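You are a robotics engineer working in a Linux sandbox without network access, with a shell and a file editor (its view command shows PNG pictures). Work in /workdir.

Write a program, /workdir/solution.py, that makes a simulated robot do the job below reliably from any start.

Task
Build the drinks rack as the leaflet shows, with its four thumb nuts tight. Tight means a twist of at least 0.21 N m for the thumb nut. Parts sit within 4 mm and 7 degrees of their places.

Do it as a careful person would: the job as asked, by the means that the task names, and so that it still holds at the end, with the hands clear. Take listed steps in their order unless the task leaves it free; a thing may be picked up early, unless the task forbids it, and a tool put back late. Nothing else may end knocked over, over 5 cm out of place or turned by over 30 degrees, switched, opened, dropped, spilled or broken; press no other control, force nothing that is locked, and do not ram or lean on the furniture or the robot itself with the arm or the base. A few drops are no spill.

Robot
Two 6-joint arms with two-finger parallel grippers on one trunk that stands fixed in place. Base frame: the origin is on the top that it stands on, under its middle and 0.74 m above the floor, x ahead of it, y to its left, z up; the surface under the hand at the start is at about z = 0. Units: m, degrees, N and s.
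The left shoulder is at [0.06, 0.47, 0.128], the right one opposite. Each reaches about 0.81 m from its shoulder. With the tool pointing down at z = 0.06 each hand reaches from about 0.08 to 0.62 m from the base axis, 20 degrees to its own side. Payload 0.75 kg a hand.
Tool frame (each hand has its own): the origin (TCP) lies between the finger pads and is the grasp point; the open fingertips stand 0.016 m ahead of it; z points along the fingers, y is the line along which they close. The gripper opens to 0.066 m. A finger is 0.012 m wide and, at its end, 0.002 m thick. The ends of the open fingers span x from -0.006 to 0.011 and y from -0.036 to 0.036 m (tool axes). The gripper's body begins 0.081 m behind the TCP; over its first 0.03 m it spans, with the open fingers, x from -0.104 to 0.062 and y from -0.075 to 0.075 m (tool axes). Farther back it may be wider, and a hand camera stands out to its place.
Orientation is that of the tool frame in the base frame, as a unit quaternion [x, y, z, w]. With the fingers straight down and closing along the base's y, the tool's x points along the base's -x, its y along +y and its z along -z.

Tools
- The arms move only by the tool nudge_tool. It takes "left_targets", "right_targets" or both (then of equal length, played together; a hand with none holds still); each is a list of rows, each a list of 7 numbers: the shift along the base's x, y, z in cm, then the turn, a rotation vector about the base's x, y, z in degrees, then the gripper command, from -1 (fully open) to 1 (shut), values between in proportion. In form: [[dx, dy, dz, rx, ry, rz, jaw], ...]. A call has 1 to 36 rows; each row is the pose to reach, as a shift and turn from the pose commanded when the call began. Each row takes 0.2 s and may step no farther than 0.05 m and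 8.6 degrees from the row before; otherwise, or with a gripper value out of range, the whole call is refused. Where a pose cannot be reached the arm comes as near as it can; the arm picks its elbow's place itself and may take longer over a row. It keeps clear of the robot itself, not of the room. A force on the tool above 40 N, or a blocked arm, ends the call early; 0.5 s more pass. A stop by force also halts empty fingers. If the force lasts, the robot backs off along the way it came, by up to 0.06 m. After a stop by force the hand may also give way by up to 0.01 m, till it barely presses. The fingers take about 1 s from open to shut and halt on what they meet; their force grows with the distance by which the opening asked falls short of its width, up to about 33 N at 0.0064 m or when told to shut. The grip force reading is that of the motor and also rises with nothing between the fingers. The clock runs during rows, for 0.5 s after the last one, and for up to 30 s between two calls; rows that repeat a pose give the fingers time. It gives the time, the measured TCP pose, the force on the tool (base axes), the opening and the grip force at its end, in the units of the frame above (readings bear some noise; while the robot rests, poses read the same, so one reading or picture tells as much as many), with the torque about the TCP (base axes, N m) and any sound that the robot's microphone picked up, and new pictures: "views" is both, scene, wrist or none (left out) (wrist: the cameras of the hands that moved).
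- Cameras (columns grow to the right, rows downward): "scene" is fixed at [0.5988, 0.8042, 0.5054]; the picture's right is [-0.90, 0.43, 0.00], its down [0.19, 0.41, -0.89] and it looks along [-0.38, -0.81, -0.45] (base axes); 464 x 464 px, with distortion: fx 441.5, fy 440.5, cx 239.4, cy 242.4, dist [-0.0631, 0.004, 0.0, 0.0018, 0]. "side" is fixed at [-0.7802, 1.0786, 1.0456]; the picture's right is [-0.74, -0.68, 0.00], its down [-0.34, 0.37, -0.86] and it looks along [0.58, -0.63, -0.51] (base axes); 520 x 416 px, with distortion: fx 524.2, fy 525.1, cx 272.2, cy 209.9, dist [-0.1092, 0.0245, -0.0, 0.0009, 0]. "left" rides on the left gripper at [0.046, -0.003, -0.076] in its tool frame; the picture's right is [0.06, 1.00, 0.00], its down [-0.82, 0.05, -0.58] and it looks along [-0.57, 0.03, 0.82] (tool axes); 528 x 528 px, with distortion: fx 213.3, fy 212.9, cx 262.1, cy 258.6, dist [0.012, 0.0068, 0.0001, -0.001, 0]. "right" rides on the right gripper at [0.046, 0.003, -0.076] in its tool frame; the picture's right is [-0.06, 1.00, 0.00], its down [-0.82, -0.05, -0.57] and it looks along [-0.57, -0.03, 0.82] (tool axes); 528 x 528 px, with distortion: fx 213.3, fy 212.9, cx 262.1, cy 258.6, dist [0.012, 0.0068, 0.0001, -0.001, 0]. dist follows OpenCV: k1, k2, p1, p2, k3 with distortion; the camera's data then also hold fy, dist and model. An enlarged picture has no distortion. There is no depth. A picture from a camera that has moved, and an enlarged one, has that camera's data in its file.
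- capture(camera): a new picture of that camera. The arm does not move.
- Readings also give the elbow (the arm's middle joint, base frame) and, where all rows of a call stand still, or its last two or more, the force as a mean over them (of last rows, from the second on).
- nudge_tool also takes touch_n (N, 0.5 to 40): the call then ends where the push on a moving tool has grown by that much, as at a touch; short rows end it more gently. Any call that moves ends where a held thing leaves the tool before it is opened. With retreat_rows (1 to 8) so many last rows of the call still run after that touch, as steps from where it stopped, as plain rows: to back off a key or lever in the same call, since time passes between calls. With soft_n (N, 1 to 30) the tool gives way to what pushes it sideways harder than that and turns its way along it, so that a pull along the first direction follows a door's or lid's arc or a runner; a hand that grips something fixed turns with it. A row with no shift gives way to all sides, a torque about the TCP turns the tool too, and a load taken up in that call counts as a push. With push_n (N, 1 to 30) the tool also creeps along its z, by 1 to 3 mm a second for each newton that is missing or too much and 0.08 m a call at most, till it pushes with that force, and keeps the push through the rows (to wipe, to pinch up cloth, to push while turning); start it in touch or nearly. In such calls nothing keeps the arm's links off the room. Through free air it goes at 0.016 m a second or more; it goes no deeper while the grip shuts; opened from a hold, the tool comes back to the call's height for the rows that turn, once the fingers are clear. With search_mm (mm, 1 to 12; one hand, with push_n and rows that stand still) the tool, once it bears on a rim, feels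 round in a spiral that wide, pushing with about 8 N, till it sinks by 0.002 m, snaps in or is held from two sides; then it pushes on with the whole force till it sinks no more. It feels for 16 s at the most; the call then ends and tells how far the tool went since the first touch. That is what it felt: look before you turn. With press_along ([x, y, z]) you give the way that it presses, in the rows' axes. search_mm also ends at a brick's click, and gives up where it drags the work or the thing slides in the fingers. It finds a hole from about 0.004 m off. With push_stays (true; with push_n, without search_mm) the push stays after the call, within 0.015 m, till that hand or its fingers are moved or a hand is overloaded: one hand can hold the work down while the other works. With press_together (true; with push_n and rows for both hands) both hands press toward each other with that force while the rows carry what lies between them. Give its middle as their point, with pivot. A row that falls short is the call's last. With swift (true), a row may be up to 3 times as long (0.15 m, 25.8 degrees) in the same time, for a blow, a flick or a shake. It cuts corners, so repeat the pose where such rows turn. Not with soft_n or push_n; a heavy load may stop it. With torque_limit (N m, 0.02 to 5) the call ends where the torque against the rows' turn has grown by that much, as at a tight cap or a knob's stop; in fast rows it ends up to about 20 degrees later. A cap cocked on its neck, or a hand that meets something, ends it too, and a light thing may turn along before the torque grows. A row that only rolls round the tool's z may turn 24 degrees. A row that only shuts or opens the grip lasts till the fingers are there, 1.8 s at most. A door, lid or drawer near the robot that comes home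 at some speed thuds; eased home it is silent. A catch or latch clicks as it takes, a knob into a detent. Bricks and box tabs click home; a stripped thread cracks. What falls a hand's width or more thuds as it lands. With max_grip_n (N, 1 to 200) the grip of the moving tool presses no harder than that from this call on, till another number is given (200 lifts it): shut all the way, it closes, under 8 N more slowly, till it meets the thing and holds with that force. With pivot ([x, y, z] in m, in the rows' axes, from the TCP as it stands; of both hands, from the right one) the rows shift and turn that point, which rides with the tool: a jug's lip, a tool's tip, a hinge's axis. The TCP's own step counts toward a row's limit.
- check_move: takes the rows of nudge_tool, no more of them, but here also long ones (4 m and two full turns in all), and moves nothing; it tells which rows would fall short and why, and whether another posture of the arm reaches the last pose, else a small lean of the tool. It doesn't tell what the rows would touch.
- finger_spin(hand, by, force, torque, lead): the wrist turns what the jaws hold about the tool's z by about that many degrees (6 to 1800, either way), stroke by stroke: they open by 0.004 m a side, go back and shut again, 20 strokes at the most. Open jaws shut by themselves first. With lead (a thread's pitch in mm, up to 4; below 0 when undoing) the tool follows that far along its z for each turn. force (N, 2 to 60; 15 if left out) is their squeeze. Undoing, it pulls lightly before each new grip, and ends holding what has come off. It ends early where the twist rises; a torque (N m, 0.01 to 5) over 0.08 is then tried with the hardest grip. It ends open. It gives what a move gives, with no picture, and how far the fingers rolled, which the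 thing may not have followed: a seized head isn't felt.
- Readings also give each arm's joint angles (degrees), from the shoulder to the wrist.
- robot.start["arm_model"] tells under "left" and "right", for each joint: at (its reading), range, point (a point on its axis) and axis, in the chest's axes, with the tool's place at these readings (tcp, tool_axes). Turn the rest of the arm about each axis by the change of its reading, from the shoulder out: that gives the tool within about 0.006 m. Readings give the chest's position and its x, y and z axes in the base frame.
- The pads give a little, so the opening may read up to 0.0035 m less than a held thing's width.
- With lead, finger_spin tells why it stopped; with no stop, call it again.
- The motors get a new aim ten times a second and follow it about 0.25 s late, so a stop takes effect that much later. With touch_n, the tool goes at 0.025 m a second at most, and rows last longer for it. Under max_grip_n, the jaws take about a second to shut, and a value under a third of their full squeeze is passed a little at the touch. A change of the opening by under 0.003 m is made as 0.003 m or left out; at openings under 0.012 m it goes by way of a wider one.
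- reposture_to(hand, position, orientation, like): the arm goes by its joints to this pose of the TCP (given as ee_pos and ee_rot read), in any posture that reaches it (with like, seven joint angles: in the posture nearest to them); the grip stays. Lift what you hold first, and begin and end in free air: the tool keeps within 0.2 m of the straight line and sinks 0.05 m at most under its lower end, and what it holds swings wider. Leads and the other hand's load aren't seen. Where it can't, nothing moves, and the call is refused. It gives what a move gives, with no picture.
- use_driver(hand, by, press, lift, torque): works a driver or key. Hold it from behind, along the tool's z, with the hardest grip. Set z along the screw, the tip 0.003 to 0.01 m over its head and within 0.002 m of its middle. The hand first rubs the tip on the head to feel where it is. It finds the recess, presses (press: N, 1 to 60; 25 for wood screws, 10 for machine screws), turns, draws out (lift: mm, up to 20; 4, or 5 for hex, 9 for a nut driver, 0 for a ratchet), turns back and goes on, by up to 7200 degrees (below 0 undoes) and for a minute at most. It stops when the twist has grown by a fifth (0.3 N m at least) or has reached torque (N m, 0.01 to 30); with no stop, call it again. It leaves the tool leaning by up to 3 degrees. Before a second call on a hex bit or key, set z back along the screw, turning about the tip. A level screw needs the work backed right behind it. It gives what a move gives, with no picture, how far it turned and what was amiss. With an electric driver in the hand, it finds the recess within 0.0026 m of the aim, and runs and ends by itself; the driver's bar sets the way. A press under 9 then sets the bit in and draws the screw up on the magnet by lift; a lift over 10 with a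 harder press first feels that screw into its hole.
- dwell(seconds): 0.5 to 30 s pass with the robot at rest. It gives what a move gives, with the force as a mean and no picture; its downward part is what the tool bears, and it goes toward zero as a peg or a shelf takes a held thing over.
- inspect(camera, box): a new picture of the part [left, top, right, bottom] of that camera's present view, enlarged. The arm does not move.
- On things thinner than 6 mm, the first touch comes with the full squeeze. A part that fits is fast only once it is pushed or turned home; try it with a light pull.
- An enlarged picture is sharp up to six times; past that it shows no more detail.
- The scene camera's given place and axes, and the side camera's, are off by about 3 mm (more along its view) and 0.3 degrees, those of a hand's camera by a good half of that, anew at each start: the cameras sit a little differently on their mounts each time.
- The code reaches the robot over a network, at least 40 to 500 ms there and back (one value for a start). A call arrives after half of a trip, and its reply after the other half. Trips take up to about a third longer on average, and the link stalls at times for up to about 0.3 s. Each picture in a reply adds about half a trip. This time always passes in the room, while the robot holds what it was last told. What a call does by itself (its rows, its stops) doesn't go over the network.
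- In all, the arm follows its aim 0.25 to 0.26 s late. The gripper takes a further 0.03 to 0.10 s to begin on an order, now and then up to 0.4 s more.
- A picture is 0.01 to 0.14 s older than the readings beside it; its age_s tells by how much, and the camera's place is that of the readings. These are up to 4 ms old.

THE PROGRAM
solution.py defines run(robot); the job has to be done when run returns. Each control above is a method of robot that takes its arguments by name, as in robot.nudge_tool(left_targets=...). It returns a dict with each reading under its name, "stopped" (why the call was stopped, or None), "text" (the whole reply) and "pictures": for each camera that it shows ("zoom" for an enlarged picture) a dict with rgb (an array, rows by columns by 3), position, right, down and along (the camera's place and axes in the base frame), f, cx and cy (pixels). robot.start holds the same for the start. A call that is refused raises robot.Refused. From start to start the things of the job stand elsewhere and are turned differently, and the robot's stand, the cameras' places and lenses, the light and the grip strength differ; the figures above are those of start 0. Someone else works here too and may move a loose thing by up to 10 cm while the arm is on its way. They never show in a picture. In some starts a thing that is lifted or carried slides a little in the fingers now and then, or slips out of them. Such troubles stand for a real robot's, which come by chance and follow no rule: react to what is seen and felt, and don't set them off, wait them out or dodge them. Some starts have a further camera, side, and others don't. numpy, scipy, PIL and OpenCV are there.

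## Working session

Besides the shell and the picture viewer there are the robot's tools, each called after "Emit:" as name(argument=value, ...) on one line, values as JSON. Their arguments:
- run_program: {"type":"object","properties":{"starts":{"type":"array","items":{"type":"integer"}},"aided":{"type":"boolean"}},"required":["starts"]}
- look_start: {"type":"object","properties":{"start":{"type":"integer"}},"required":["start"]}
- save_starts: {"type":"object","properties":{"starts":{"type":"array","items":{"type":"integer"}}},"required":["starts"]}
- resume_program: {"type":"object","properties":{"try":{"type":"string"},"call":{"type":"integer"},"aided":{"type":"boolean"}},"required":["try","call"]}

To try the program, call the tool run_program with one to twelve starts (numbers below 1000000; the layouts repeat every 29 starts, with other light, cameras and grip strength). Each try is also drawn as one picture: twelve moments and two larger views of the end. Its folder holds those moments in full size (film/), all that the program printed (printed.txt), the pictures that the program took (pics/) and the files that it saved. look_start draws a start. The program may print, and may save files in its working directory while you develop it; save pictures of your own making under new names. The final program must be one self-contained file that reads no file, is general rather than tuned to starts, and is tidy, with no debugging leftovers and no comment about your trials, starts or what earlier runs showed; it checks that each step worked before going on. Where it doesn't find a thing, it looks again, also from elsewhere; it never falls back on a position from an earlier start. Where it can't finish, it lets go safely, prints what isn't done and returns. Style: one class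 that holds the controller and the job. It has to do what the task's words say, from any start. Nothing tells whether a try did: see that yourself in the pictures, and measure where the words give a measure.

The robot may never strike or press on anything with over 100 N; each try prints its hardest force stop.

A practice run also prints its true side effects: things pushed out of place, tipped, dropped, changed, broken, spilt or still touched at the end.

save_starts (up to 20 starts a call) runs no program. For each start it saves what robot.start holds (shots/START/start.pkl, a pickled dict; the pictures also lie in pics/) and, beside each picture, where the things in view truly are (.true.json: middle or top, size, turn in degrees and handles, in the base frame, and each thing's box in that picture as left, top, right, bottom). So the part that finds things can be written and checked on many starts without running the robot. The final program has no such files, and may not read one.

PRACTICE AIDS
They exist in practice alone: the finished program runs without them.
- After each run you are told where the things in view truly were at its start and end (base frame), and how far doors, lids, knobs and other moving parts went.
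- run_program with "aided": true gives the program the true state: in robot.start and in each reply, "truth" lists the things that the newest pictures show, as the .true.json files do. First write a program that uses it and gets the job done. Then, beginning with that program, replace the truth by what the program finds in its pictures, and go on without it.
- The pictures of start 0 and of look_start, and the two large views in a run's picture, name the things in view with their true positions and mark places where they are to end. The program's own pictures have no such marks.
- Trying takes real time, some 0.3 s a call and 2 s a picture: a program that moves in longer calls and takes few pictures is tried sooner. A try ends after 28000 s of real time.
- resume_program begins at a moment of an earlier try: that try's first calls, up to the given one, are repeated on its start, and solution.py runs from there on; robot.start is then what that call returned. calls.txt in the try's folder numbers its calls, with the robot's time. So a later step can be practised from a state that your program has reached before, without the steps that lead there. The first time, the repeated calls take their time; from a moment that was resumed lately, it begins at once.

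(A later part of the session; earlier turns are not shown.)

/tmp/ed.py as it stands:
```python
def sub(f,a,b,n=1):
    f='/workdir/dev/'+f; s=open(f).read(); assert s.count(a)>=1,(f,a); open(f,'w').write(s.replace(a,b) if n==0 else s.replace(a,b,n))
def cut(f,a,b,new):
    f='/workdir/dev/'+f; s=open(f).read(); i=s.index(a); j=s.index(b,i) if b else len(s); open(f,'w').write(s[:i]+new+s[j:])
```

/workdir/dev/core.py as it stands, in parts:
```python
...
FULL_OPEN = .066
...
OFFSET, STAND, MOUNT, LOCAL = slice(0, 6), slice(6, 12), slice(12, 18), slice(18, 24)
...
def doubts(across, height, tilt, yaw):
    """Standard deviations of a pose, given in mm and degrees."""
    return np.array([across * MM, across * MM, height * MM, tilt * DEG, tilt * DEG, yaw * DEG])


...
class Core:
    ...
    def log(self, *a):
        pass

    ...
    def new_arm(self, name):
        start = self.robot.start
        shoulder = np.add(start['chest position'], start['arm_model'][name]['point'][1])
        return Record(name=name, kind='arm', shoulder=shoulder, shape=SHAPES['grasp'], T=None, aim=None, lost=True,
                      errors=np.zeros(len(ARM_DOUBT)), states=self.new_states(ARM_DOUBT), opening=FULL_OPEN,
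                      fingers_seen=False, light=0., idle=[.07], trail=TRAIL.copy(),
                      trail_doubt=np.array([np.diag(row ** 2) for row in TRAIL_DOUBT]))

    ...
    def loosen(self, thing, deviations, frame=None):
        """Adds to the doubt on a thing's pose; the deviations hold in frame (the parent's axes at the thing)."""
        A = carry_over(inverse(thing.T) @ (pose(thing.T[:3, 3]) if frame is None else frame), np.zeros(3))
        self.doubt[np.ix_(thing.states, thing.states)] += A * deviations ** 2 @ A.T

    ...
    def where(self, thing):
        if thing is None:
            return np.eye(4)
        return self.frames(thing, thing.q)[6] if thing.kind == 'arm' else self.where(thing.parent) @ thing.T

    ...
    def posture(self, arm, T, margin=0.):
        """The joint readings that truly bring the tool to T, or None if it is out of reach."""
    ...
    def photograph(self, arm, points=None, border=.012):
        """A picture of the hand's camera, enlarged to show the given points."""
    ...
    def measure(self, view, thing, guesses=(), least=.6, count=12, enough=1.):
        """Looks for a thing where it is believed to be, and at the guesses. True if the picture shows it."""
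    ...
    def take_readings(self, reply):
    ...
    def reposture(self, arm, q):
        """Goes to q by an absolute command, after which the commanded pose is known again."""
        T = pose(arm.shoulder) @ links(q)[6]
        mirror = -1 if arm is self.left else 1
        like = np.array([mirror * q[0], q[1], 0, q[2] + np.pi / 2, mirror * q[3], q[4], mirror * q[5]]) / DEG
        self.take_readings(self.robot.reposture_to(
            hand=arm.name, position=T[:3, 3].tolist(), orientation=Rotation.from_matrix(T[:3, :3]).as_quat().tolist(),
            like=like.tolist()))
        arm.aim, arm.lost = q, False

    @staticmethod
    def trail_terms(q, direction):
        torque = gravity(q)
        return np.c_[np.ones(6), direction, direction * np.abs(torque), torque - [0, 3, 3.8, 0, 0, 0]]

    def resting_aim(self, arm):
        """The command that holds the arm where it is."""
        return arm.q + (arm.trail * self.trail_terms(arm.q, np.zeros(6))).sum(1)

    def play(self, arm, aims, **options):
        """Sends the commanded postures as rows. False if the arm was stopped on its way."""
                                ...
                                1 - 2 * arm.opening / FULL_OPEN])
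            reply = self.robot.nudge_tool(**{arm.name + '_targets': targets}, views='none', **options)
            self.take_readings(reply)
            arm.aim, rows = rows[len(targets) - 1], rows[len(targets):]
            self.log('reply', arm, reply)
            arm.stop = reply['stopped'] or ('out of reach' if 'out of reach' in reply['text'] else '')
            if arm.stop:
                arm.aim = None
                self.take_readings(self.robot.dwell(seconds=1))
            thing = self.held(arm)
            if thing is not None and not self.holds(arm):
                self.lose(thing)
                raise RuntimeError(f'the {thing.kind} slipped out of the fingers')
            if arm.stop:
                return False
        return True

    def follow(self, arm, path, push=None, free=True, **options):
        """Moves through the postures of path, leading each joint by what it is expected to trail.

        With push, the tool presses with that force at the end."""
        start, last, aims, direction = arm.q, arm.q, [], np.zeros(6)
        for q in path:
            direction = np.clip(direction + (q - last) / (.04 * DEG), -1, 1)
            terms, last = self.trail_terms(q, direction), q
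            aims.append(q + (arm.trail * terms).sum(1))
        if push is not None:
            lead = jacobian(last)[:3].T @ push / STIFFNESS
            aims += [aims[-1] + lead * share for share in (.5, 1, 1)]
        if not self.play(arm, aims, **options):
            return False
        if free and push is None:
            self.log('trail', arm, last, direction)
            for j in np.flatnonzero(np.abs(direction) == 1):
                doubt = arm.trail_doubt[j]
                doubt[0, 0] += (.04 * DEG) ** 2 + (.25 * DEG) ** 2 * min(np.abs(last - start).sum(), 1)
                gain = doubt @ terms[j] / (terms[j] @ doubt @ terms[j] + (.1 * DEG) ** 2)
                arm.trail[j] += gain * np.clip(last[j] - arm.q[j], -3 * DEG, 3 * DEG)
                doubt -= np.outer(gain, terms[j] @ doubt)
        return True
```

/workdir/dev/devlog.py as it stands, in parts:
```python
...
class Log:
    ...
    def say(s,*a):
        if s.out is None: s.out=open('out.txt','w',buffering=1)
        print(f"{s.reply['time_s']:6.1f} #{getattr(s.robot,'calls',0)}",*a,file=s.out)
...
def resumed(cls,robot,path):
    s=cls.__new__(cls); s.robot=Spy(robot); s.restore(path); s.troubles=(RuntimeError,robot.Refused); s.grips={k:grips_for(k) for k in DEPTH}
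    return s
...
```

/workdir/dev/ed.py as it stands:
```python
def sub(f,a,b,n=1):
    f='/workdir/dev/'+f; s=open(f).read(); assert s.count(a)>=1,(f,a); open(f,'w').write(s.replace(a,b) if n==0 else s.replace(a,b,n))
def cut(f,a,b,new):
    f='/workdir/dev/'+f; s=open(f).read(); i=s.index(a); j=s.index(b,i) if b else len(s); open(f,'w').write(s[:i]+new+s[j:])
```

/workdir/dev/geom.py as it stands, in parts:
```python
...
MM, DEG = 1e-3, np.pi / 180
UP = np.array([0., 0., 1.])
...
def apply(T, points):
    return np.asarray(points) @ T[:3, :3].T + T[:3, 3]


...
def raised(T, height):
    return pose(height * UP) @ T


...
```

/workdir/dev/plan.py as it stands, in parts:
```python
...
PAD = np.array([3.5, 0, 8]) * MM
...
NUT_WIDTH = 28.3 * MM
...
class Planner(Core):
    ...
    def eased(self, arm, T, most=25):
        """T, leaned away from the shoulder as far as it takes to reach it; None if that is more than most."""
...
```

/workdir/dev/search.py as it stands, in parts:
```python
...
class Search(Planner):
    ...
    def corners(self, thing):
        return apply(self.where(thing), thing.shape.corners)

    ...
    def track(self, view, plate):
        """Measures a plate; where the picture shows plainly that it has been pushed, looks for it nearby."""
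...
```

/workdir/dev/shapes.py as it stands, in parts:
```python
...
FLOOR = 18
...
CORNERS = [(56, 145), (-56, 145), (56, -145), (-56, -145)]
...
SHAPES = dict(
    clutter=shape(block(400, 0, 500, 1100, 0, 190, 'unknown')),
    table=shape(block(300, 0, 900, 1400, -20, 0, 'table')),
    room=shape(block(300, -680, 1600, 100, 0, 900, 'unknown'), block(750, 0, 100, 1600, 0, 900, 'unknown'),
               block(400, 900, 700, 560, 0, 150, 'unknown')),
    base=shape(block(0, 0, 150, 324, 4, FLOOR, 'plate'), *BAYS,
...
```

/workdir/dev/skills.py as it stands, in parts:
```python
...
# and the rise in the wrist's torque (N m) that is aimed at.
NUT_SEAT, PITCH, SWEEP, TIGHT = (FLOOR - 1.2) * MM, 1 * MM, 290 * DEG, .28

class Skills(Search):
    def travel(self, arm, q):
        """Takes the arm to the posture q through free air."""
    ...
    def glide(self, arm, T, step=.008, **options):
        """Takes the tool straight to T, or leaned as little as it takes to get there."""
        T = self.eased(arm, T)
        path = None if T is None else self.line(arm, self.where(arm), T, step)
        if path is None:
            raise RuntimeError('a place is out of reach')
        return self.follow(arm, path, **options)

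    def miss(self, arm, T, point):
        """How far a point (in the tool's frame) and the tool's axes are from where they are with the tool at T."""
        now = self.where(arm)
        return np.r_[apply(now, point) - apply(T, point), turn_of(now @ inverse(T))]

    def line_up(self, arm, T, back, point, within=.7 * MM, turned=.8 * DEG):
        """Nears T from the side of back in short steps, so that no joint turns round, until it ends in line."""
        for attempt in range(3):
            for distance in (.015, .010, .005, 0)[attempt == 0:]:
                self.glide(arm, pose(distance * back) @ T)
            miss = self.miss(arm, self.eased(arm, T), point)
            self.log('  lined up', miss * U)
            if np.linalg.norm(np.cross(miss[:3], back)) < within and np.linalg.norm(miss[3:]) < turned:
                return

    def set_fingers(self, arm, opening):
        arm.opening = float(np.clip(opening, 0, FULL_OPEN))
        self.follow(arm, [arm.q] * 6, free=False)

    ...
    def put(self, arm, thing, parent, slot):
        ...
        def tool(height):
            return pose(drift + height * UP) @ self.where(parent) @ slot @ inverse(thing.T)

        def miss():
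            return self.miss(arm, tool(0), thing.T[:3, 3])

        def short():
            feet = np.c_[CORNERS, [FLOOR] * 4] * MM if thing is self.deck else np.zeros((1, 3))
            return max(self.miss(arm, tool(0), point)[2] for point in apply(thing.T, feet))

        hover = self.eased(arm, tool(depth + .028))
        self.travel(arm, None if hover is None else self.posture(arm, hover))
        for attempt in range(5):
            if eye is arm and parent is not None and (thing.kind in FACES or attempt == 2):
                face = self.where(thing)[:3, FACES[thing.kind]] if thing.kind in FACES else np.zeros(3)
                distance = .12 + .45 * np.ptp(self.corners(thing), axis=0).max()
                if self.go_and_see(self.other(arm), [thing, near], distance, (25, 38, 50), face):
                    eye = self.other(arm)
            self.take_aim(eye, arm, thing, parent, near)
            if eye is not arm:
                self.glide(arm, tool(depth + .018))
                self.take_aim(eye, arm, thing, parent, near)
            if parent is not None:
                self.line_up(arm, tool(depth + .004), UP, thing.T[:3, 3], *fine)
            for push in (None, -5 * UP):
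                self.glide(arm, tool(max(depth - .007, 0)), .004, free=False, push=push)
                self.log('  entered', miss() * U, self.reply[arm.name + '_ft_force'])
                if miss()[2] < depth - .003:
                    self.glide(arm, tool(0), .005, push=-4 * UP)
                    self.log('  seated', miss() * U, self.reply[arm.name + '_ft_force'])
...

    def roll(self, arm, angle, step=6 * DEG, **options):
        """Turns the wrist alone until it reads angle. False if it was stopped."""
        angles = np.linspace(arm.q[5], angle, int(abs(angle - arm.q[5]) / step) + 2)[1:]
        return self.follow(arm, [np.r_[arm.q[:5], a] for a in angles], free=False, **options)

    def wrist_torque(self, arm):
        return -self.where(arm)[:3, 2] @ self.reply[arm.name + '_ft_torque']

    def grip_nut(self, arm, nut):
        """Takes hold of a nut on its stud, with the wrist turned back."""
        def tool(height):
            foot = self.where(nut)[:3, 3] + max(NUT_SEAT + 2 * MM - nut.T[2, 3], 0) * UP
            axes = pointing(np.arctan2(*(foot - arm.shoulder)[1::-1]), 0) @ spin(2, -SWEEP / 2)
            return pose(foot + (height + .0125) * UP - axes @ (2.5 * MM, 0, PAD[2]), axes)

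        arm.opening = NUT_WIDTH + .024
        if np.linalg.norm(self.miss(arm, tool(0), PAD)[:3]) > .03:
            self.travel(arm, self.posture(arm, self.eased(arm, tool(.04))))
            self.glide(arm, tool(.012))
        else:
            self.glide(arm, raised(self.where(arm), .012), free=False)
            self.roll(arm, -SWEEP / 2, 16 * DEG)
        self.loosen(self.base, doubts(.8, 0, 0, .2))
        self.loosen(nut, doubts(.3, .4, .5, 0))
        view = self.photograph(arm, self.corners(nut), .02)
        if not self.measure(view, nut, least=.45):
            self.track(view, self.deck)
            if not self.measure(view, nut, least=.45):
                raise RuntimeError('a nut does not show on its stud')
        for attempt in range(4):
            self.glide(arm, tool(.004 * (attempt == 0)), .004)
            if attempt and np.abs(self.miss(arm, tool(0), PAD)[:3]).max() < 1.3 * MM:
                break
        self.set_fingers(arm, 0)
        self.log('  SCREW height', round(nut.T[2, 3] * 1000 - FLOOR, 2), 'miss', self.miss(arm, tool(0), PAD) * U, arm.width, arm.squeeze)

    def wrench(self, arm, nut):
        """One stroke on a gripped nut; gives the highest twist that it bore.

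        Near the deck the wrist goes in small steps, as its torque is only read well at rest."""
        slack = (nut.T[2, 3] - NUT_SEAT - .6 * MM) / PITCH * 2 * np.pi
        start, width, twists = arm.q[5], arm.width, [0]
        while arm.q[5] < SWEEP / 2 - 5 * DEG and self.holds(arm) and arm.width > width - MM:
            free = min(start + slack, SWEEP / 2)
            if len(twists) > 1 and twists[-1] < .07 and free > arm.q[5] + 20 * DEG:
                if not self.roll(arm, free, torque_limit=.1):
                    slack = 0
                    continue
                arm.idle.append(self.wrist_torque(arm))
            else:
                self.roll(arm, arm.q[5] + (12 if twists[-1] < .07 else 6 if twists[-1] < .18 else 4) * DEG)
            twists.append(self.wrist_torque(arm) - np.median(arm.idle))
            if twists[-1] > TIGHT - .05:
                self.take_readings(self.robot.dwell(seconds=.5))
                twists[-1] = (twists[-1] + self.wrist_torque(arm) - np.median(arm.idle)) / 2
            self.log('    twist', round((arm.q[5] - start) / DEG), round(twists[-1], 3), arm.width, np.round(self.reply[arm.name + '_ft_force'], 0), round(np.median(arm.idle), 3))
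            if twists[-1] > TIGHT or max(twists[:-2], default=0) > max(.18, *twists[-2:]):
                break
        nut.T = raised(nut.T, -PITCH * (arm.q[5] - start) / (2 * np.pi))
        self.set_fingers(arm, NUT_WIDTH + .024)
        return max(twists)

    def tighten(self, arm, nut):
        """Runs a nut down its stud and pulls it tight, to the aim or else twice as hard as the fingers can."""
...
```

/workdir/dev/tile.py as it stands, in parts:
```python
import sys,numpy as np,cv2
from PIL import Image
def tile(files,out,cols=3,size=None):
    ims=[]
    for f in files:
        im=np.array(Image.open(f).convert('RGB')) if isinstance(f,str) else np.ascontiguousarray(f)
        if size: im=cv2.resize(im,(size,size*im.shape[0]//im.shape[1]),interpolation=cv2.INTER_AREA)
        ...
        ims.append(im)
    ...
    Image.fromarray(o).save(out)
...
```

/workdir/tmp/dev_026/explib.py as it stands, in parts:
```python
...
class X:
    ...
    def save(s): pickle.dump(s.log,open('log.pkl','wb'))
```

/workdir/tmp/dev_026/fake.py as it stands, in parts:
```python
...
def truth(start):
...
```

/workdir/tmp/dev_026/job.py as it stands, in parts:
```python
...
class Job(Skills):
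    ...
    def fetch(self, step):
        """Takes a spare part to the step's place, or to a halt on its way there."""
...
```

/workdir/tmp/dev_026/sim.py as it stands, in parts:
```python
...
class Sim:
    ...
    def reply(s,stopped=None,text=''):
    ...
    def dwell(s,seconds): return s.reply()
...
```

```bash
cd /workdir/dev; cat > /tmp/e.py <<'E'
from ed import *
sub('core.py',"""        arm.aim, arm.lost = q, False
""","""        arm.aim, arm.rest, arm.lost = q, q, False
""")
sub('core.py',"""T=None, aim=None, lost=True,""","""T=None, aim=None, rest=None, lost=True,""")
sub('core.py',"""                self.take_readings(self.robot.dwell(seconds=1))
            thing""","""                self.take_readings(self.robot.dwell(seconds=1))
                arm.rest = self.resting_aim(arm)
            thing""")
sub('core.py',"""    def resting_aim(self, arm):
        \"\"\"The command that holds the arm where it is.\"\"\"
        return arm.q + (arm.trail * self.trail_terms(arm.q, np.zeros(6))).sum(1)
""","""    def resting_aim(self, arm, q=None):
        \"\"\"The command that holds the arm at q, or where it is, with no joint straining against its friction.\"\"\"
        q = arm.q if q is None else q
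        return q + (arm.trail * self.trail_terms(q, np.zeros(6))).sum(1)
""")
sub('core.py',"""        if not self.play(arm, aims, **options):
            return False
        if free and push is None:""","""        arm.rest = self.resting_aim(arm, last)
        if not self.play(arm, aims, **options):
            return False
        if push is not None:
            arm.rest = self.resting_aim(arm)
        elif free:""")
sub('skills.py',"""        self.follow(arm, [arm.q] * 6, free=False)""","""        self.play(arm, [self.resting_aim(arm) if arm.rest is None else arm.rest] * 6)""")
sub('skills.py',"""within=.7 * MM, turned=.8 * DEG):""","""within=.7 * MM, turned=.8 * DEG, short=np.inf):""")
sub('skills.py',"""            if np.linalg.norm(np.cross(miss[:3], back)) < within and np.linalg.norm(miss[3:]) < turned:
                return""","""            if (np.linalg.norm(np.cross(miss[:3], back)) < within and np.linalg.norm(miss[3:]) < turned
                    and abs(miss[:3] @ back) < short):
                return""")
cut('skills.py',"    def roll(self","    def wrist_torque",'''    def roll(self, arm, angle, step=6 * DEG, **options):
        """Turns the wrist alone until it reads angle. False if it was stopped."""
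        others = (arm.rest if arm.aim is None else arm.aim)[:5]
        arm.rest = np.r_[arm.rest[:5], angle]
        angles = np.linspace(arm.q[5], angle, int(abs(angle - arm.q[5]) / step) + 2)[1:]
        return self.play(arm, [np.r_[others, a] for a in angles], **options)

''')
cut('skills.py',"        arm.opening = NUT_WIDTH + .024\n        if np","    def wrench",'''        def miss():
            return self.miss(arm, tool(0), PAD)[:3]

        arm.opening = NUT_SPAN
        if np.linalg.norm(miss()) > .03:
            self.travel(arm, self.posture(arm, self.eased(arm, tool(.04))))
            self.glide(arm, tool(.015))
        else:
            if miss()[2] < -2 * MM:
                self.glide(arm, raised(self.where(arm), .015), free=False)
            self.roll(arm, -SWEEP / 2, 16 * DEG)
        self.loosen(self.base, doubts(.8, 0, 0, .2))
        self.loosen(nut, doubts(.3, .4, .5, 0))
        view = self.photograph(arm, self.corners(nut), .02)
        if not self.measure(view, nut, least=.45):
            self.track(view, self.deck)
            if not self.measure(view, nut, least=.45):
                raise RuntimeError('a nut does not show on its stud')
        if np.hypot(*miss()[:2]) > 1.5 * MM or abs(miss()[2]) > 2.5 * MM:
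            self.line_up(arm, tool(0), UP, PAD, 1.2 * MM, 2 * DEG, 1.8 * MM)
        self.set_fingers(arm, 0)
        if nut.T[2, 3] > NUT_SEAT + 4 * MM:
            self.glide(arm, raised(self.where(arm), -1.5 * MM), push=-2 * UP)
        self.log('  SCREW height', round(nut.T[2, 3] * 1000 - FLOOR, 2), 'miss', self.miss(arm, tool(0), PAD) * U, arm.width, arm.squeeze)

''')
sub('skills.py',"self.set_fingers(arm, NUT_WIDTH + .024)","self.set_fingers(arm, NUT_SPAN)")
sub('skills.py',"NUT_SEAT, PITCH, SWEEP","NUT_SPAN = NUT_WIDTH + .02\nNUT_SEAT, PITCH, SWEEP")
E
python3 /tmp/e.py
cat > /tmp/tail.py <<'E'
def run(robot):
    s=resumed(X,robot,'/workdir/runs/025_start0/state338.pkl')
    for a in s.arms: a.idle=[.07]; a.shape=SHAPES['grasp']; a.T=None; a.fingers_seen=False; a.rest=None
    try:
        a=s.left; s.set_fingers(a,FULL_OPEN); s.doubt[a.states[MOUNT][:3],a.states[MOUNT][:3]]+=(2*MM)**2
        s.say(s.measure(s.photograph(a,s.corners(a)),a,least=.75), a.mount[:3,:3]@a.errors[MOUNT][:3]*1000)
        st=s.steps[10]; s.fetch(st); play=s.play; seat=apply(s.where(s.deck),np.r_[CORNERS[0],FLOOR]*MM); seat=s.where(st.thing)[:3,3]*[1,1,0]+[0,0,seat[2]]; n=[0]
        def watched(arm,aims,**k):
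            r=play(arm,aims,**k); n[0]+=1
            s.say('   P',n[0],(apply(s.where(arm),(2.5*MM,0,.016))-seat)*1000,round(arm.q[5]/DEG),arm.width,np.round(s.reply['left_ft_force'],0)); return r
        s.play=watched
        s.tighten(a,st.thing); st.done=True; del s.play; s.save()
    except Exception: s.say(traceback.format_exc())
E
python3 build.py debug /tmp/tail.py
```

```text
(no output)
```

Emit:
resume_program(try="025_start0", call=338)

```text
start 0: the program ran to its end; ended at 764 s after 136 calls; force stops 0; side effects: none; picture: runs/029_start0/film.png
truly, at the start (base frame, m): upper deck middle [0.365, 0.23, 0.015], turned 0.0 degrees; rack post middle [0.495, -0.303, 0.091], turned -90.0 degrees; bay divider middle [0.295, -0.312, 0.033], turned -90.0 degrees; rack post middle [0.495, -0.361, 0.091], turned -90.0 degrees; bay divider middle [0.295, -0.364, 0.033], turned -90.0 degrees; rack post middle [0.495, -0.419, 0.091], turned -90.0 degrees; bay divider middle [0.295, -0.416, 0.033], turned -90.0 degrees; rack post middle [0.495, -0.477, 0.091], turned -90.0 degrees; bay divider middle [0.295, -0.468, 0.033], turned -90.0 degrees; red bay tag middle [0.126, -0.125, 0.015], turned 159.0 degrees; orange bay tag middle [0.482, -0.112, 0.015], turned -145.0 degrees; yellow bay tag middle [0.227, -0.018, 0.015], turned 105.0 degrees; green bay tag middle [0.064, 0.087, 0.015], turned 23.0 degrees; blue bay tag middle [0.51, -0.172, 0.015], turned -69.0 degrees; purple bay tag middle [0.119, -0.259, 0.015], turned 146.0 degrees; drinks sign middle [0.405, -0.39, 0.038], turned -90.0 degrees
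truly, at the end (base frame, m): upper deck middle [0.36, -0.065, 0.169], turned -90.0 degrees; rack post middle [0.416, 0.08, 0.101], turned 89.0 degrees; bay divider middle [0.295, -0.312, 0.033], turned -90.0 degrees; rack post middle [0.304, -0.21, 0.101], turned 0.0 degrees; bay divider middle [0.295, -0.364, 0.033], turned -90.0 degrees; rack post middle [0.304, 0.08, 0.101], turned 0.0 degrees; bay divider middle [0.362, -0.108, 0.043], turned -90.0 degrees; rack post middle [0.416, -0.21, 0.101], turned -90.0 degrees; bay divider middle [0.362, -0.022, 0.043], turned -90.0 degrees; red bay tag middle [0.126, -0.125, 0.015], turned 159.0 degrees; orange bay tag middle [0.482, -0.112, 0.015], turned -145.0 degrees; yellow bay tag middle [0.227, -0.018, 0.015], turned 105.0 degrees; green bay tag middle [0.296, 0.021, 0.033], turned 90.0 degrees; blue bay tag middle [0.297, -0.065, 0.033], turned -89.0 degrees; purple bay tag middle [0.297, -0.151, 0.033], turned 90.0 degrees; drinks sign middle [0.405, -0.39, 0.038], turned -90.0 degrees
```

```bash
cd /workdir; tail -n +25 runs/029_start0/out.txt | cut -c1-150 
```

```text
 557.6 #36    P 1 [ 1.42 -0.36 49.02] -148 0.0486 [1. 1. 1.]
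 559.0 #37    P 2 [-1.93  1.98 28.75] -147 0.0486 [ 5. -5.  3.]
 559.0 #38   pic111 left nut score 0.63 n 202 surprise 1.3 [-0.89  0.71  0.49 -0.37  0.42 -0.13] 
 560.5 #39    P 3 [ 1.24 -1.49 21.06] -148 0.0486 [-1.  2.  0.]
 561.4 #40    P 4 [-1.06  1.96 12.14] -147 0.0486 [ 6. -7.  3.]
 562.2 #41    P 5 [0.24 0.91 9.22] -148 0.0486 [ 6. -7.  2.]
 562.2 #41   lined up [-0.18  0.24 -1.08  0.2   0.14  0.04]
 564.1 #42    P 6 [-0.5   2.37 10.24] -148 0.0264 [-4.  4.  1.]
 565.6 #43    P 7 [-0.47  2.45  9.94] -148 0.0264 [ 5. -5.  4.]
 565.6 #43   SCREW height 5.78 miss [-0.89  1.75 -0.37  0.36  0.15  0.13] 0.0264 33.2
 566.7 #44    P 8 [-1.62  2.97 10.05] -136 0.0264 [-1. -0.  1.]
 566.7 #44     twist 12 -0.019 0.0264 [-1. -0.  1.] 0.07
 577.5 #46    P 9 [-1.29  4.08 10.15] 145 0.0264 [ 4. -6.  4.]
 577.5 #46     twist 292 -0.02 0.0264 [ 4. -6.  4.] 0.05
 579.4 #47    P 10 [-0.84  3.83 13.94] 145 0.0483 [-4.  5. -2.]
 584.6 #49    P 11 [-1.54  0.87 13.01] -144 0.0483 [ 2. -2.  0.]
 584.6 #50   pic112 left nut score 0.66 n 203 surprise 0.6 [-0.29 -0.4  -0.3  -0.15 -0.03 -0.06] 
 585.8 #51    P 12 [ 0.15 -0.23 18.03] -147 0.0483 [-5.  6. -3.]
 586.8 #52    P 13 [ 0.69  1.13 14.51] -148 0.0483 [ 5. -7.  3.]
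 587.7 #53    P 14 [ 0.79  0.64 11.3 ] -148 0.0483 [ 5. -6.  2.]
 587.7 #53   lined up [ 0.02  0.39  1.82 -0.02  0.04  0.05]
 588.8 #54    P 15 [ 0.63 -0.19 22.59] -148 0.0483 [-5.  6. -3.]
 589.6 #55    P 16 [ 0.86 -0.17 19.8 ] -148 0.0483 [ 7. -7.  4.]
 590.5 #56    P 17 [ 0.67  0.64 14.8 ] -147 0.0483 [ 6. -8.  2.]
 591.4 #57    P 18 [ 1.48  0.95 11.8 ] -148 0.0483 [ 5. -6.  2.]
 591.4 #57   lined up [ 0.67  0.7   2.31  0.01 -0.29  0.14]
 592.5 #58    P 19 [ 1.62  0.11 21.8 ] -148 0.0483 [-5.  7. -3.]
 593.4 #59    P 20 [-0.1 -0.1 20.1] -148 0.0483 [ 5. -7.  3.]
 594.3 #60    P 21 [ 0.75  0.82 15.19] -148 0.0483 [ 6. -6.  2.]
 595.2 #61    P 22 [ 0.94  0.25 13.38] -147 0.0483 [ 4. -4.  2.]
 595.2 #61   lined up [ 0.14  0.05  3.9  -0.33 -0.15 -0.11]
 597.1 #62    P 23 [ 0.84 -0.04 12.88] -147 0.0267 [-1.  0.  0.]
 598.5 #63    P 24 [ 0.04  1.05 13.08] -147 0.0267 [-0. -1. -2.]
 598.5 #63   SCREW height 4.97 miss [-0.76  0.85  3.6  -0.33 -0.15 -0.12] 0.0267 33.0
 599.6 #64    P 25 [ 0.    1.05 12.97] -136 0.0267 [ 2. -3.  2.]
 599.6 #64     twist 11 0.03 0.0267 [ 2. -3.  2.] 0.05
 610.5 #66    P 26 [ 1.15  2.19 12.68] 144 0.0267 [ 0. -2.  0.]
 610.5 #66     twist 292 0.02 0.0267 [ 0. -2.  0.] 0.07
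 612.4 #67    P 27 [ 0.73  2.77 14.48] 145 0.0486 [-4.  4. -2.]
 617.6 #69    P 28 [-0.79 -0.09 12.87] -144 0.0486 [ 0. -2. -1.]
 617.6 #70   pic113 left nut score 0.62 n 200 surprise 1.1 [-0.21  0.69  0.49 -0.02  0.33  0.09] 
 618.9 #71    P 29 [ 0.69  0.81 16.72] -147 0.0486 [-5.  6. -2.]
 619.8 #72    P 30 [ 0.37  0.39 12.61] -148 0.0486 [ 6. -6.  2.]
 620.7 #73    P 31 [0.74 1.23 9.11] -148 0.0486 [ 6. -7.  2.]
 620.7 #73   lined up [-0.09  0.17  0.42 -0.   -0.13  0.14]
 622.6 #74    P 32 [-0.51  1.87 10.32] -148 0.0267 [-4.  6. -0.]
 624.1 #75    P 33 [-0.91  2.57  9.32] -148 0.0267 [-0.  0.  0.]
 624.1 #75   SCREW height 4.17 miss [-1.72  1.49  0.64  0.14  0.04  0.13] 0.0267 32.8
 625.1 #76    P 34 [-1.09  3.41  9.43] -136 0.0267 [-2.  3. -0.]
 625.1 #76     twist 11 0.022 0.0267 [-2.  3. -0.] 0.07
 636.0 #78    P 35 [-0.86  3.36  9.82] 144 0.027 [ 1.  0. -0.]
 636.0 #78     twist 292 -0.005 0.027 [ 1.  0. -0.] 0.065
 637.8 #79    P 36 [-1.05  4.05 13.72] 145 0.048 [-5.  5. -2.]
 643.0 #81    P 37 [-2.65  0.96 14.19] -144 0.048 [ 1. -2.  1.]
 643.0 #82   pic114 left nut score 0.65 n 200 surprise 0.6 [-0.24  0.03 -0.03 -0.06 -0.31 -0.14] 
 644.2 #83    P 38 [ 1.48  1.26 17.71] -147 0.048 [-5.  5. -3.]
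 645.1 #84    P 39 [ 1.64  1.62 13.3 ] -148 0.048 [ 6. -6.  3.]
 646.0 #85    P 40 [0.13 0.61 8.3 ] -148 0.048 [ 6. -6.  3.]
 646.0 #85   lined up [-0.96 -0.47  0.4  -0.09 -0.06  0.04]
 647.9 #86    P 41 [-0.83  1.    9.82] -148 0.0267 [-4.  6. -0.]
 649.4 #87    P 42 [-1.02  1.35  9.71] -148 0.0264 [ 6. -6.  5.]
 649.4 #87   SCREW height 3.39 miss [-2.09  0.24  1.81  0.05  0.12  0.04] 0.0264 33.4
 650.5 #88    P 43 [-1.46  1.9   9.7 ] -136 0.0264 [ 3. -2.  0.]
 650.5 #88     twist 12 0.005 0.0264 [ 3. -2.  0.] 0.065
 661.5 #90    P 44 [-0.61  2.76  9.61] 145 0.0264 [-1.  0. -1.]
 661.5 #90     twist 293 0.02 0.0264 [-1.  0. -1.] 0.07
 663.4 #91    P 45 [-0.78  3.79 12.82] 145 0.0483 [-5.  5. -2.]
 668.5 #93    P 46 [-1.47 -0.1  10.3 ] -144 0.0483 [ 4. -4.  2.]
 668.5 #94   pic115 left nut score 0.69 n 204 surprise 2.7 [-0.07  1.98  1.3   0.46  0.14  0.08] 
 669.8 #95    P 47 [ 0.4   3.27 16.62] -148 0.0483 [-5.  6. -3.]
 670.7 #96    P 48 [ 0.43  3.03 12.21] -148 0.0483 [ 6. -6.  2.]
 671.5 #97    P 49 [0.59 3.19 7.2 ] -148 0.0483 [ 6. -7.  3.]
 671.5 #97   lined up [-0.23 -0.07  0.02 -0.09 -0.06 -0.04]
 673.4 #98    P 50 [0.39 3.94 7.51] -148 0.0264 [-4.  5. -0.]
 673.4 #98   SCREW height 2.67 miss [-0.43  0.65  0.32  0.07 -0.04  0.13] 0.0264 33.1
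 674.5 #99    P 51 [0.74 3.71 7.7 ] -136 0.0264 [ 2. -2. -0.]
 674.5 #99     twist 11 0.01 0.0264 [ 2. -2. -0.] 0.07
 685.3 #101    P 52 [0.67 2.81 7.29] 144 0.0261 [-0. -2.  0.]
 685.3 #101     twist 292 -0.005 0.0261 [-0. -2.  0.] 0.065
 687.6 #102    P 53 [1.73 2.93 7.4 ] 145 0.0483 [ 2. -1. -0.]
 692.8 #104    P 54 [-1.05  2.22  7.71] -144 0.0483 [-3.  2. -2.]
 692.8 #105   pic116 left nut score 0.61 n 200 surprise 0.5 [ 0.07 -0.04  0.12  0.19  0.14  0.05] 
 695.4 #106    P 55 [-0.16  0.85  8.09] -145 0.0267 [ 1. -2. -0.]
 695.4 #106   SCREW height 1.77 miss [-0.97 -2.38  1.81 -0.25 -0.2  -2.95] 0.0267 33.1
 696.5 #107    P 56 [-0.65  1.32  8.2 ] -133 0.0267 [ 2. -1. -0.]
 696.5 #107     twist 12 -0.025 0.0267 [ 2. -1. -0.] 0.065
 707.6 #109    P 57 [2.27 2.78 8.09] 145 0.0267 [ 3. -3.  2.]
 707.6 #109     twist 289 0.02 0.0267 [ 3. -3.  2.] 0.07
 709.7 #110    P 58 [2.46 3.08 8.19] 145 0.0489 [ 2. -2.  1.]
 714.8 #112    P 59 [0.11 1.8  7.5 ] -145 0.0489 [-2.  1. -1.]
 714.8 #113   pic117 left nut score 0.70 n 203 surprise 0.7 [ 0.05 -0.47 -0.4  -0.05  0.05 -0.01] 
 717.5 #114    P 60 [-0.2   0.86  7.59] -145 0.0267 [ 4. -5.  5.]
 717.5 #114   SCREW height 1.0 miss [-1.01 -1.8   2.08 -0.26 -0.04 -2.75] 0.0267 33.4
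 718.6 #115    P 61 [-0.5   1.28  7.69] -133 0.0267 [ 1. -2. -0.]
 718.6 #115     twist 12 -0.03 0.0267 [ 1. -2. -0.] 0.07
 729.9 #117    P 62 [0.65 2.18 7.28] 145 0.0264 [-3.  2. -1.]
 729.9 #117     twist 290 0.005 0.0264 [-3.  2. -1.] 0.075
 732.1 #118    P 63 [ 0.11  3.11 10.69] 145 0.0483 [-4.  6. -2.]
 737.3 #120    P 64 [-0.9   1.52  8.01] -145 0.0483 [ 0.  1. -1.]
 737.3 #121   pic118 left nut score 0.67 n 202 surprise 0.3 [ 0.03 -0.16 -0.2   0.01  0.03 -0.03] 
 738.5 #122    P 65 [-0.01  2.16 15.61] -148 0.0483 [-4.  4. -4.]
 739.4 #123    P 66 [0.84 2.26 9.91] -148 0.0483 [ 6. -6.  3.]
 740.4 #124    P 67 [1.15 1.96 5.71] -148 0.0483 [ 6. -6.  1.]
 740.4 #124   lined up [ 0.4  -0.51  0.4   0.06  0.12 -0.04]
 742.3 #125    P 68 [0.65 2.32 6.  ] -148 0.0264 [-6.  5. -1.]
 742.3 #125   SCREW height 0.25 miss [-0.1  -0.13  0.69 -0.1   0.1  -0.05] 0.0264 33.3
 743.4 #126    P 69 [1.02 1.72 5.2 ] -136 0.0264 [ 4. -5.  4.]
 743.4 #126     twist 12 0.015 0.0264 [ 4. -5.  4.] 0.075
 750.7 #127   REPLY left stopped in row 21 (left hand): the torque grew by the amount asked; the commanded pose is now the measured one []
 752.4 #128    P 70 [-0.38  0.64  5.64] -18 0.0264 [ 2. -3.  1.]
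 753.7 #129    P 71 [-0.21 -0.44  5.61] -7 0.0264 [ 3. -6.  1.]
 754.8 #130     twist 140 0.218 0.0264 [ 4. -6.  1.] 0.075
 755.7 #131    P 72 [-0.34 -0.36  5.5 ] -4 0.0264 [-3.  0.  1.]
 756.9 #132     twist 143 0.286 0.0264 [-3.  1.  0.] 0.075
 759.0 #133    P 73 [-1.52  1.59  5.59] -4 0.0483 [0. 0. 0.]
 761.1 #134    P 74 [-1.54  2.03  5.61] -4 0.0612 [-2.  2. -2.]
 762.6 #135    P 75 [-2.01  3.53 33.07] -4 0.0612 [-6.  6. -3.]
 763.9 #136    P 76 [-1.87  4.21 63.71] -4 0.0612 [-4.  5. -2.]
 763.9 #136 SAVED 474
```

```bash
cd /workdir/dev; sed -i 's/290 \* DEG, .28/290 * DEG, .31/' skills.py; cat sim.py fake.py; cat brief.sh slides.py; python3 - <<'E'
import fake,numpy as np
for k in range(29):
    t=fake.truth(k); out=[]
    for n in t:
        c=np.array(n['centre'])
        if 'tag' in n['name']:
            d=min(np.hypot(c[0]-.06,abs(c[1])-.47),9); m=np.hypot(c[0],c[1])
            if d<.2 or m<.14: out.append(f"{n['name'].split()[0]}({c[0]:.3f},{c[1]:.3f}) ped {d:.3f} mast {m:.3f}")
    print(k,len([n for n in t if 'tag' in n['name']]),out)
E
```

```text
"""Ideal kinematic stand-in, for smoke tests."""
import os; os.environ['OMP_NUM_THREADS']='1'
import sys,pickle,traceback
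from devlog import *
import fake, job
from job import *
class Sim:
    class Refused(Exception): pass
    def __init__(s,k,nuts=((.23,.39),(.34,.42),(.15,.15),(.61,.23))):
        s.start=pickle.load(open(f'/workdir/shots/{k}/start.pkl','rb')); s.w=w=Planner(); w.wake_up(s); w.furnish()
        fake.populate(w,[t for t in fake.truth(k) if 'nut' not in t['name']])
        for p in nuts: w.new_thing('nut',pose((*p,0)))
        s.cmd={a.name:w.where(a) for a in w.arms}; s.t=0; s.hook=None
    def reply(s,stopped=None,text=''):
        r=dict(time_s=s.t,stopped=stopped,text=text)
        for a in s.w.arms:
            T=s.w.where(a); n=a.name
            r|={n+'_ee_pos':T[:3,3].tolist(),n+'_ee_rot':Rotation.from_matrix(T[:3,:3]).as_quat().tolist(),n+'_gripper_width':a.width,n+'_finger_force':0.,n+'_ft_force':[0,0,0],n+'_ft_torque':[0,0,0]}
        return r
    def goto(s,a,T):
        q=joints_for(pose(-a.shoulder)@T); s.cmd[a.name]=T
        if q is None: return False
        a.q=q; return True
    def jaw(s,a,width):
        w=s.w; th=w.held(a); T=w.where(a)
        if th is not None and width>a.width+.001:
            P=w.where(th); th.parent=None
            if P[2,2]>.98:
                z=min((0,.008,.018,.153,.171,.177),key=lambda z:abs(z-P[2,3])); P=pose((P[0,3],P[1,3],z),spin(2,np.arctan2(P[1,0],P[0,0])))
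            th.T=P; th=None
        if th is None:
            if width<a.width:
                for t in w.things[::-1]:
                    if t.kind in DEPTH:
                        R=inverse(w.where(t))@T; p=apply(R,PAD)
                        for lo,hi in t.shape.boxes:
                            e=abs(R[:3,1])@(hi-lo) if t.kind!='nut' else .0283
                            if (p>lo-.003).all() and (p<hi+.003).all() and width<e<a.width+.002 and abs(R[:3,1]).max()>(.95 if t.kind!='nut' else 0):
                                t.T=inverse(T)@w.where(t); t.parent=a; a.width=e-.0011; return
            a.width=width
    def nudge_tool(s,views,left_targets=None,right_targets=None,**k):
        a=s.w.left if left_targets else s.w.right; rows=left_targets or right_targets; T0=s.cmd[a.name]; ok=True
        assert len(rows)<=36
        if 'torque_limit' in k:
            s.n=getattr(s,'n',0)+1
            if s.n%4==3 or k['torque_limit']>.2: s.cmd[a.name]=s.w.where(a); return s.reply('torque')
        for r in rows:
            ok&=s.goto(a,pose(T0[:3,3]+np.array(r[:3])/100,turn(np.array(r[3:6])*DEG)@T0[:3,:3])); s.jaw(a,.033*(1-r[6])); s.t+=.2
            if s.hook and s.hook(a): return s.reply('left the tool')
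        return s.reply(text='' if ok else 'out of reach')
    def reposture_to(s,hand,position,orientation,like):
        s.goto(getattr(s.w,hand),pose(position,Rotation.from_quat(orientation).as_matrix())); return s.reply()
    def dwell(s,seconds): return s.reply()
    def finger_spin(s,hand,**k):
        a=getattr(s.w,hand); th=s.w.held(a)
        if th is not None: s.goto(a,raised(s.w.where(a),.171-s.w.where(th)[2,3]))
        s.jaw(a,.037); return s.reply(text='the twist rose to 0.30 N m')
    def inspect(s,camera,box):
        w=s.w; a=getattr(w,camera); k=528/(box[2]-box[0]); f=a.lens.f*k; c=(a.lens.centre+.5-box[:2])*k-.5; C=w.camera(a)
        n=352; u=(np.dstack(np.meshgrid(np.arange(n),np.arange(n))).reshape(-1,2)+.5)*528/n-.5
        d,col,who=cast(w.scene(a),rays(Record(f=f,centre=c),u),C[2,:3]); col[np.isnan(col[:,0])]=40; col[who<0]=140
        return dict(pictures=dict(zoom=dict(rgb=cv2.resize(col.reshape(n,n,3).astype(np.uint8),(528,528)),position=C[:3,3],right=C[:3,0],down=C[:3,1],along=C[:3,2],f=f,cx=c[0],cy=c[1])))
class X(Log,Job):
    save_fits=False
def make(k,**kw):
    os.makedirs(f'/workdir/tmp/sim{k}',exist_ok=True); os.chdir(f'/workdir/tmp/sim{k}'); r=Sim(k,**kw); s=X(Spy(r))
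    for a in s.arms: a.trail*=0
    return r,s
if __name__=='__main__':
    r,s=make(int(sys.argv[1])); t0=time.time()
    s.build()
    print(time.time()-t0)
"""Offline stand-in: a layout from the saved truth, with an ideal robot."""
import pickle,json,glob
from plan import *
class R: pass
def truth(start):
    T={}
    for f in glob.glob(f'/workdir/shots/{start}/pics/*.true.json'):
        d=json.load(open(f)); d=d if isinstance(d,list) else d.get('things',d.get('truth'))
        for t in d: T[(t['name'],tuple(np.round(t['centre'],2)))]=t
    return list(T.values())
def populate(s,tr,sd=4):
    sg=[t for t in tr if 'sign' in t['name']][0]['centre']
    s.base=s.new_thing('base',pose([sg[0]-.045,sg[1]+.325,0]),doubts(sd,.1,.03,1))
    s.tray=s.new_thing('tray',pose([sg[0],sg[1],0]),doubts(sd,.1,.03,1))
    s.leaflet=s.new_thing('leaflet',s.base.T@pose((.185,0,0),spin(1,30*DEG)),doubts(5,.5,.5,1))
    for k,P in(('divider',TRAY_DIVIDERS),('post',TRAY_POSTS),('sign',[(0,0)])):
        for p in P: s.new_thing(k,pose(np.r_[p,8]*MM),doubts(.5,.1,.3,.5),s.tray)
    for t in tr:
        c=np.array(t['centre'])*[1,1,0]
        if 'tag' in t['name']: s.new_thing(t['name'].split()[0],pose(c,spin(2,(t['yaw']+90)*DEG)),doubts(sd,.1,.1,3))
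        if 'deck' in t['name']: s.deck=s.new_thing('deck',pose(c,spin(2,(t['yaw']+90)*DEG)),doubts(sd,.1,.1,2))
        if 'nut' in t['name']: s.new_thing('nut',pose(c),doubts(sd,.1,.1,1))
#!/bin/bash
grep -E "PLAN|GONE|placed|REPLY|Error|TROUBLE|SCREW|in hand False" $1/out.txt | grep -v "None \['[a-z]* joints allow[^']*'\]$" | cut -c1-${2:-170}
import re,sys,glob,numpy as np
for d in sys.argv[1:]:
    ev=[];kind=None;n=0;carry=0
    for l in open(d+'/out.txt'):
        m=re.match(r'\s*([\d.]+) #(\d+)\s+(.*)',l)
        if not m: continue
        t=float(m[1]); r=m[3]
        if r.startswith('PLAN'): kind=r.split()[1]; tilt=r.split()[4]
        if r.startswith('gripped'): t0=t; last=np.zeros(6); n+=1; k=0
        if r.startswith('in hand') and not r.startswith('in hand 2'):
            v=np.array(re.search(r'\[(.*)\]',r)[1].split(),float); k+=1
            if np.linalg.norm((v-last)[:3])>5: ev.append(f'{kind}#{n} t={t0:.0f}+{t-t0:.0f} look{k} {np.round((v-last)[[0,2,4]],0)}')
            last=v
        if 'left the tool' in r: ev.append(f'{kind}#{n} t={t0:.0f}+{t-t0:.0f} OUT')
    print(d,n,'grips:','; '.join(ev))
0 6 ['green(0.064,0.087) ped 0.383 mast 0.108']
1 6 ['blue(0.126,0.002) ped 0.473 mast 0.126']
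2 6 ['orange(0.121,-0.029) ped 0.445 mast 0.124', 'green(0.088,0.069) ped 0.402 mast 0.112']
3 6 []
4 6 []
5 6 ['red(0.130,-0.367) ped 0.125 mast 0.389']
6 6 ['yellow(0.055,0.353) ped 0.117 mast 0.357']
7 6 ['purple(0.119,-0.327) ped 0.155 mast 0.348']
8 6 ['green(0.201,0.434) ped 0.146 mast 0.478']
9 6 ['purple(0.113,-0.293) ped 0.185 mast 0.314']
10 6 ['blue(0.112,-0.062) ped 0.411 mast 0.128']
11 6 ['blue(0.007,-0.090) ped 0.384 mast 0.090']
12 6 []
13 6 ['yellow(0.191,-0.319) ped 0.200 mast 0.372']
14 6 []
15 6 ['red(0.108,0.027) ped 0.446 mast 0.111', 'orange(0.084,-0.312) ped 0.160 mast 0.323']
16 6 ['purple(0.170,-0.348) ped 0.164 mast 0.387']
17 6 ['red(0.217,-0.377) ped 0.182 mast 0.435', 'orange(0.123,-0.001) ped 0.473 mast 0.123', 'yellow(0.087,0.059) ped 0.412 mast 0.105']
18 6 ['blue(0.198,-0.462) ped 0.138 mast 0.503']
19 6 []
20 6 ['orange(0.042,-0.109) ped 0.361 mast 0.117']
21 6 ['red(0.218,-0.373) ped 0.185 mast 0.432', 'blue(0.093,-0.284) ped 0.189 mast 0.299']
22 6 ['orange(0.085,0.004) ped 0.467 mast 0.085', 'blue(0.016,-0.323) ped 0.153 mast 0.323']
23 6 ['orange(0.128,0.035) ped 0.440 mast 0.133', 'yellow(0.234,0.386) ped 0.193 mast 0.451']
24 6 ['purple(0.126,-0.044) ped 0.431 mast 0.133']
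25 6 ['blue(0.218,-0.512) ped 0.163 mast 0.556']
26 6 ['yellow(0.102,0.059) ped 0.413 mast 0.118', 'green(0.217,0.358) ped 0.193 mast 0.419']
27 6 []
28 6 ['orange(0.080,-0.328) ped 0.143 mast 0.338']
```

```bash
cd /workdir; ls shots/6/pics shots/5/pics shots/11/pics; python3 dev/tile.py 3 520 shots/6/pics/000_scene.png shots/5/pics/000_scene.png shots/11/pics/000_scene.png $(ls shots/{6,5,11}/pics/000_side.png 2>/dev/null); grep -E "TROUBLE|FOUND" runs/025_start6/out.txt | head -30 | cut -c1-120; cat runs/025_start6/printed.txt | tail -3
```

```text
shots/11/pics:
000_left.json
000_left.png
000_left.true.json
000_right.json
000_right.png
000_right.true.json
000_scene.json
000_scene.png
000_scene.true.json
000_side.json
000_side.png
000_side.true.json

shots/5/pics:
000_left.json
000_left.png
000_left.true.json
000_right.json
000_right.png
000_right.true.json
000_scene.json
000_scene.png
000_scene.true.json
000_side.json
000_side.png
000_side.true.json

shots/6/pics:
000_left.json
000_left.png
000_left.true.json
000_right.json
000_right.png
000_right.true.json
000_scene.json
000_scene.png
000_scene.true.json
000_side.json
000_side.png
000_side.true.json
  20.1 #10 FOUND blue [ 190.15 -236.64   -0.04] 1.0
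  20.1 #11 FOUND red [181.86  37.83  -0.04] 1.0
  31.6 #17 FOUND purple [209.11 -83.36  -0.04] 1.0
  39.5 #21 FOUND nut [282.4  394.49  -0.11] 1.0
  39.5 #22 FOUND nut [ 67.71 280.78  -0.03] 1.0
  39.5 #23 FOUND nut [ 21.6  206.43  -0.03] 1.0
  51.9 #28 FOUND yellow [ 61.88 350.58  -0.  ] 1.0
  51.9 #29 FOUND nut [444.62 435.4   -0.01] 1.0
  82.0 #41 FOUND green [ 120.52 -108.1     0.06] 1.0
  92.3 #46 FOUND green [ 120.78 -108.4     0.05] 1.0
  92.3 #47 FOUND orange [  18.41 -263.1    -0.01] 1.0
 552.4 #325 TROUBLE the deck slipped out of the fingers
 568.8 #335 TROUBLE the deck is not where it was
 970.7 #529 TROUBLE a nut does not get tight
 997.2 #542 TROUBLE a nut is not on its stud
1022.5 #556 TROUBLE a nut is not on its stud
1051.2 #571 TROUBLE a nut is not on its stud
1058.7 #576 TROUBLE a nut is not on its stud
1113.1 #605 TROUBLE a nut is not on its stud
1142.4 #620 TROUBLE a nut is not on its stud
1149.9 #625 TROUBLE a nut is not on its stud
Trying again: a nut is not on its stud.
Trying again: a nut is not on its stud.
Not done: nut on the deck, nut on the deck, nut on the deck, nut on the deck, sign on the deck, divider on the deck, divider on the deck, red on the deck, orange on the deck, yellow on the deck.
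```

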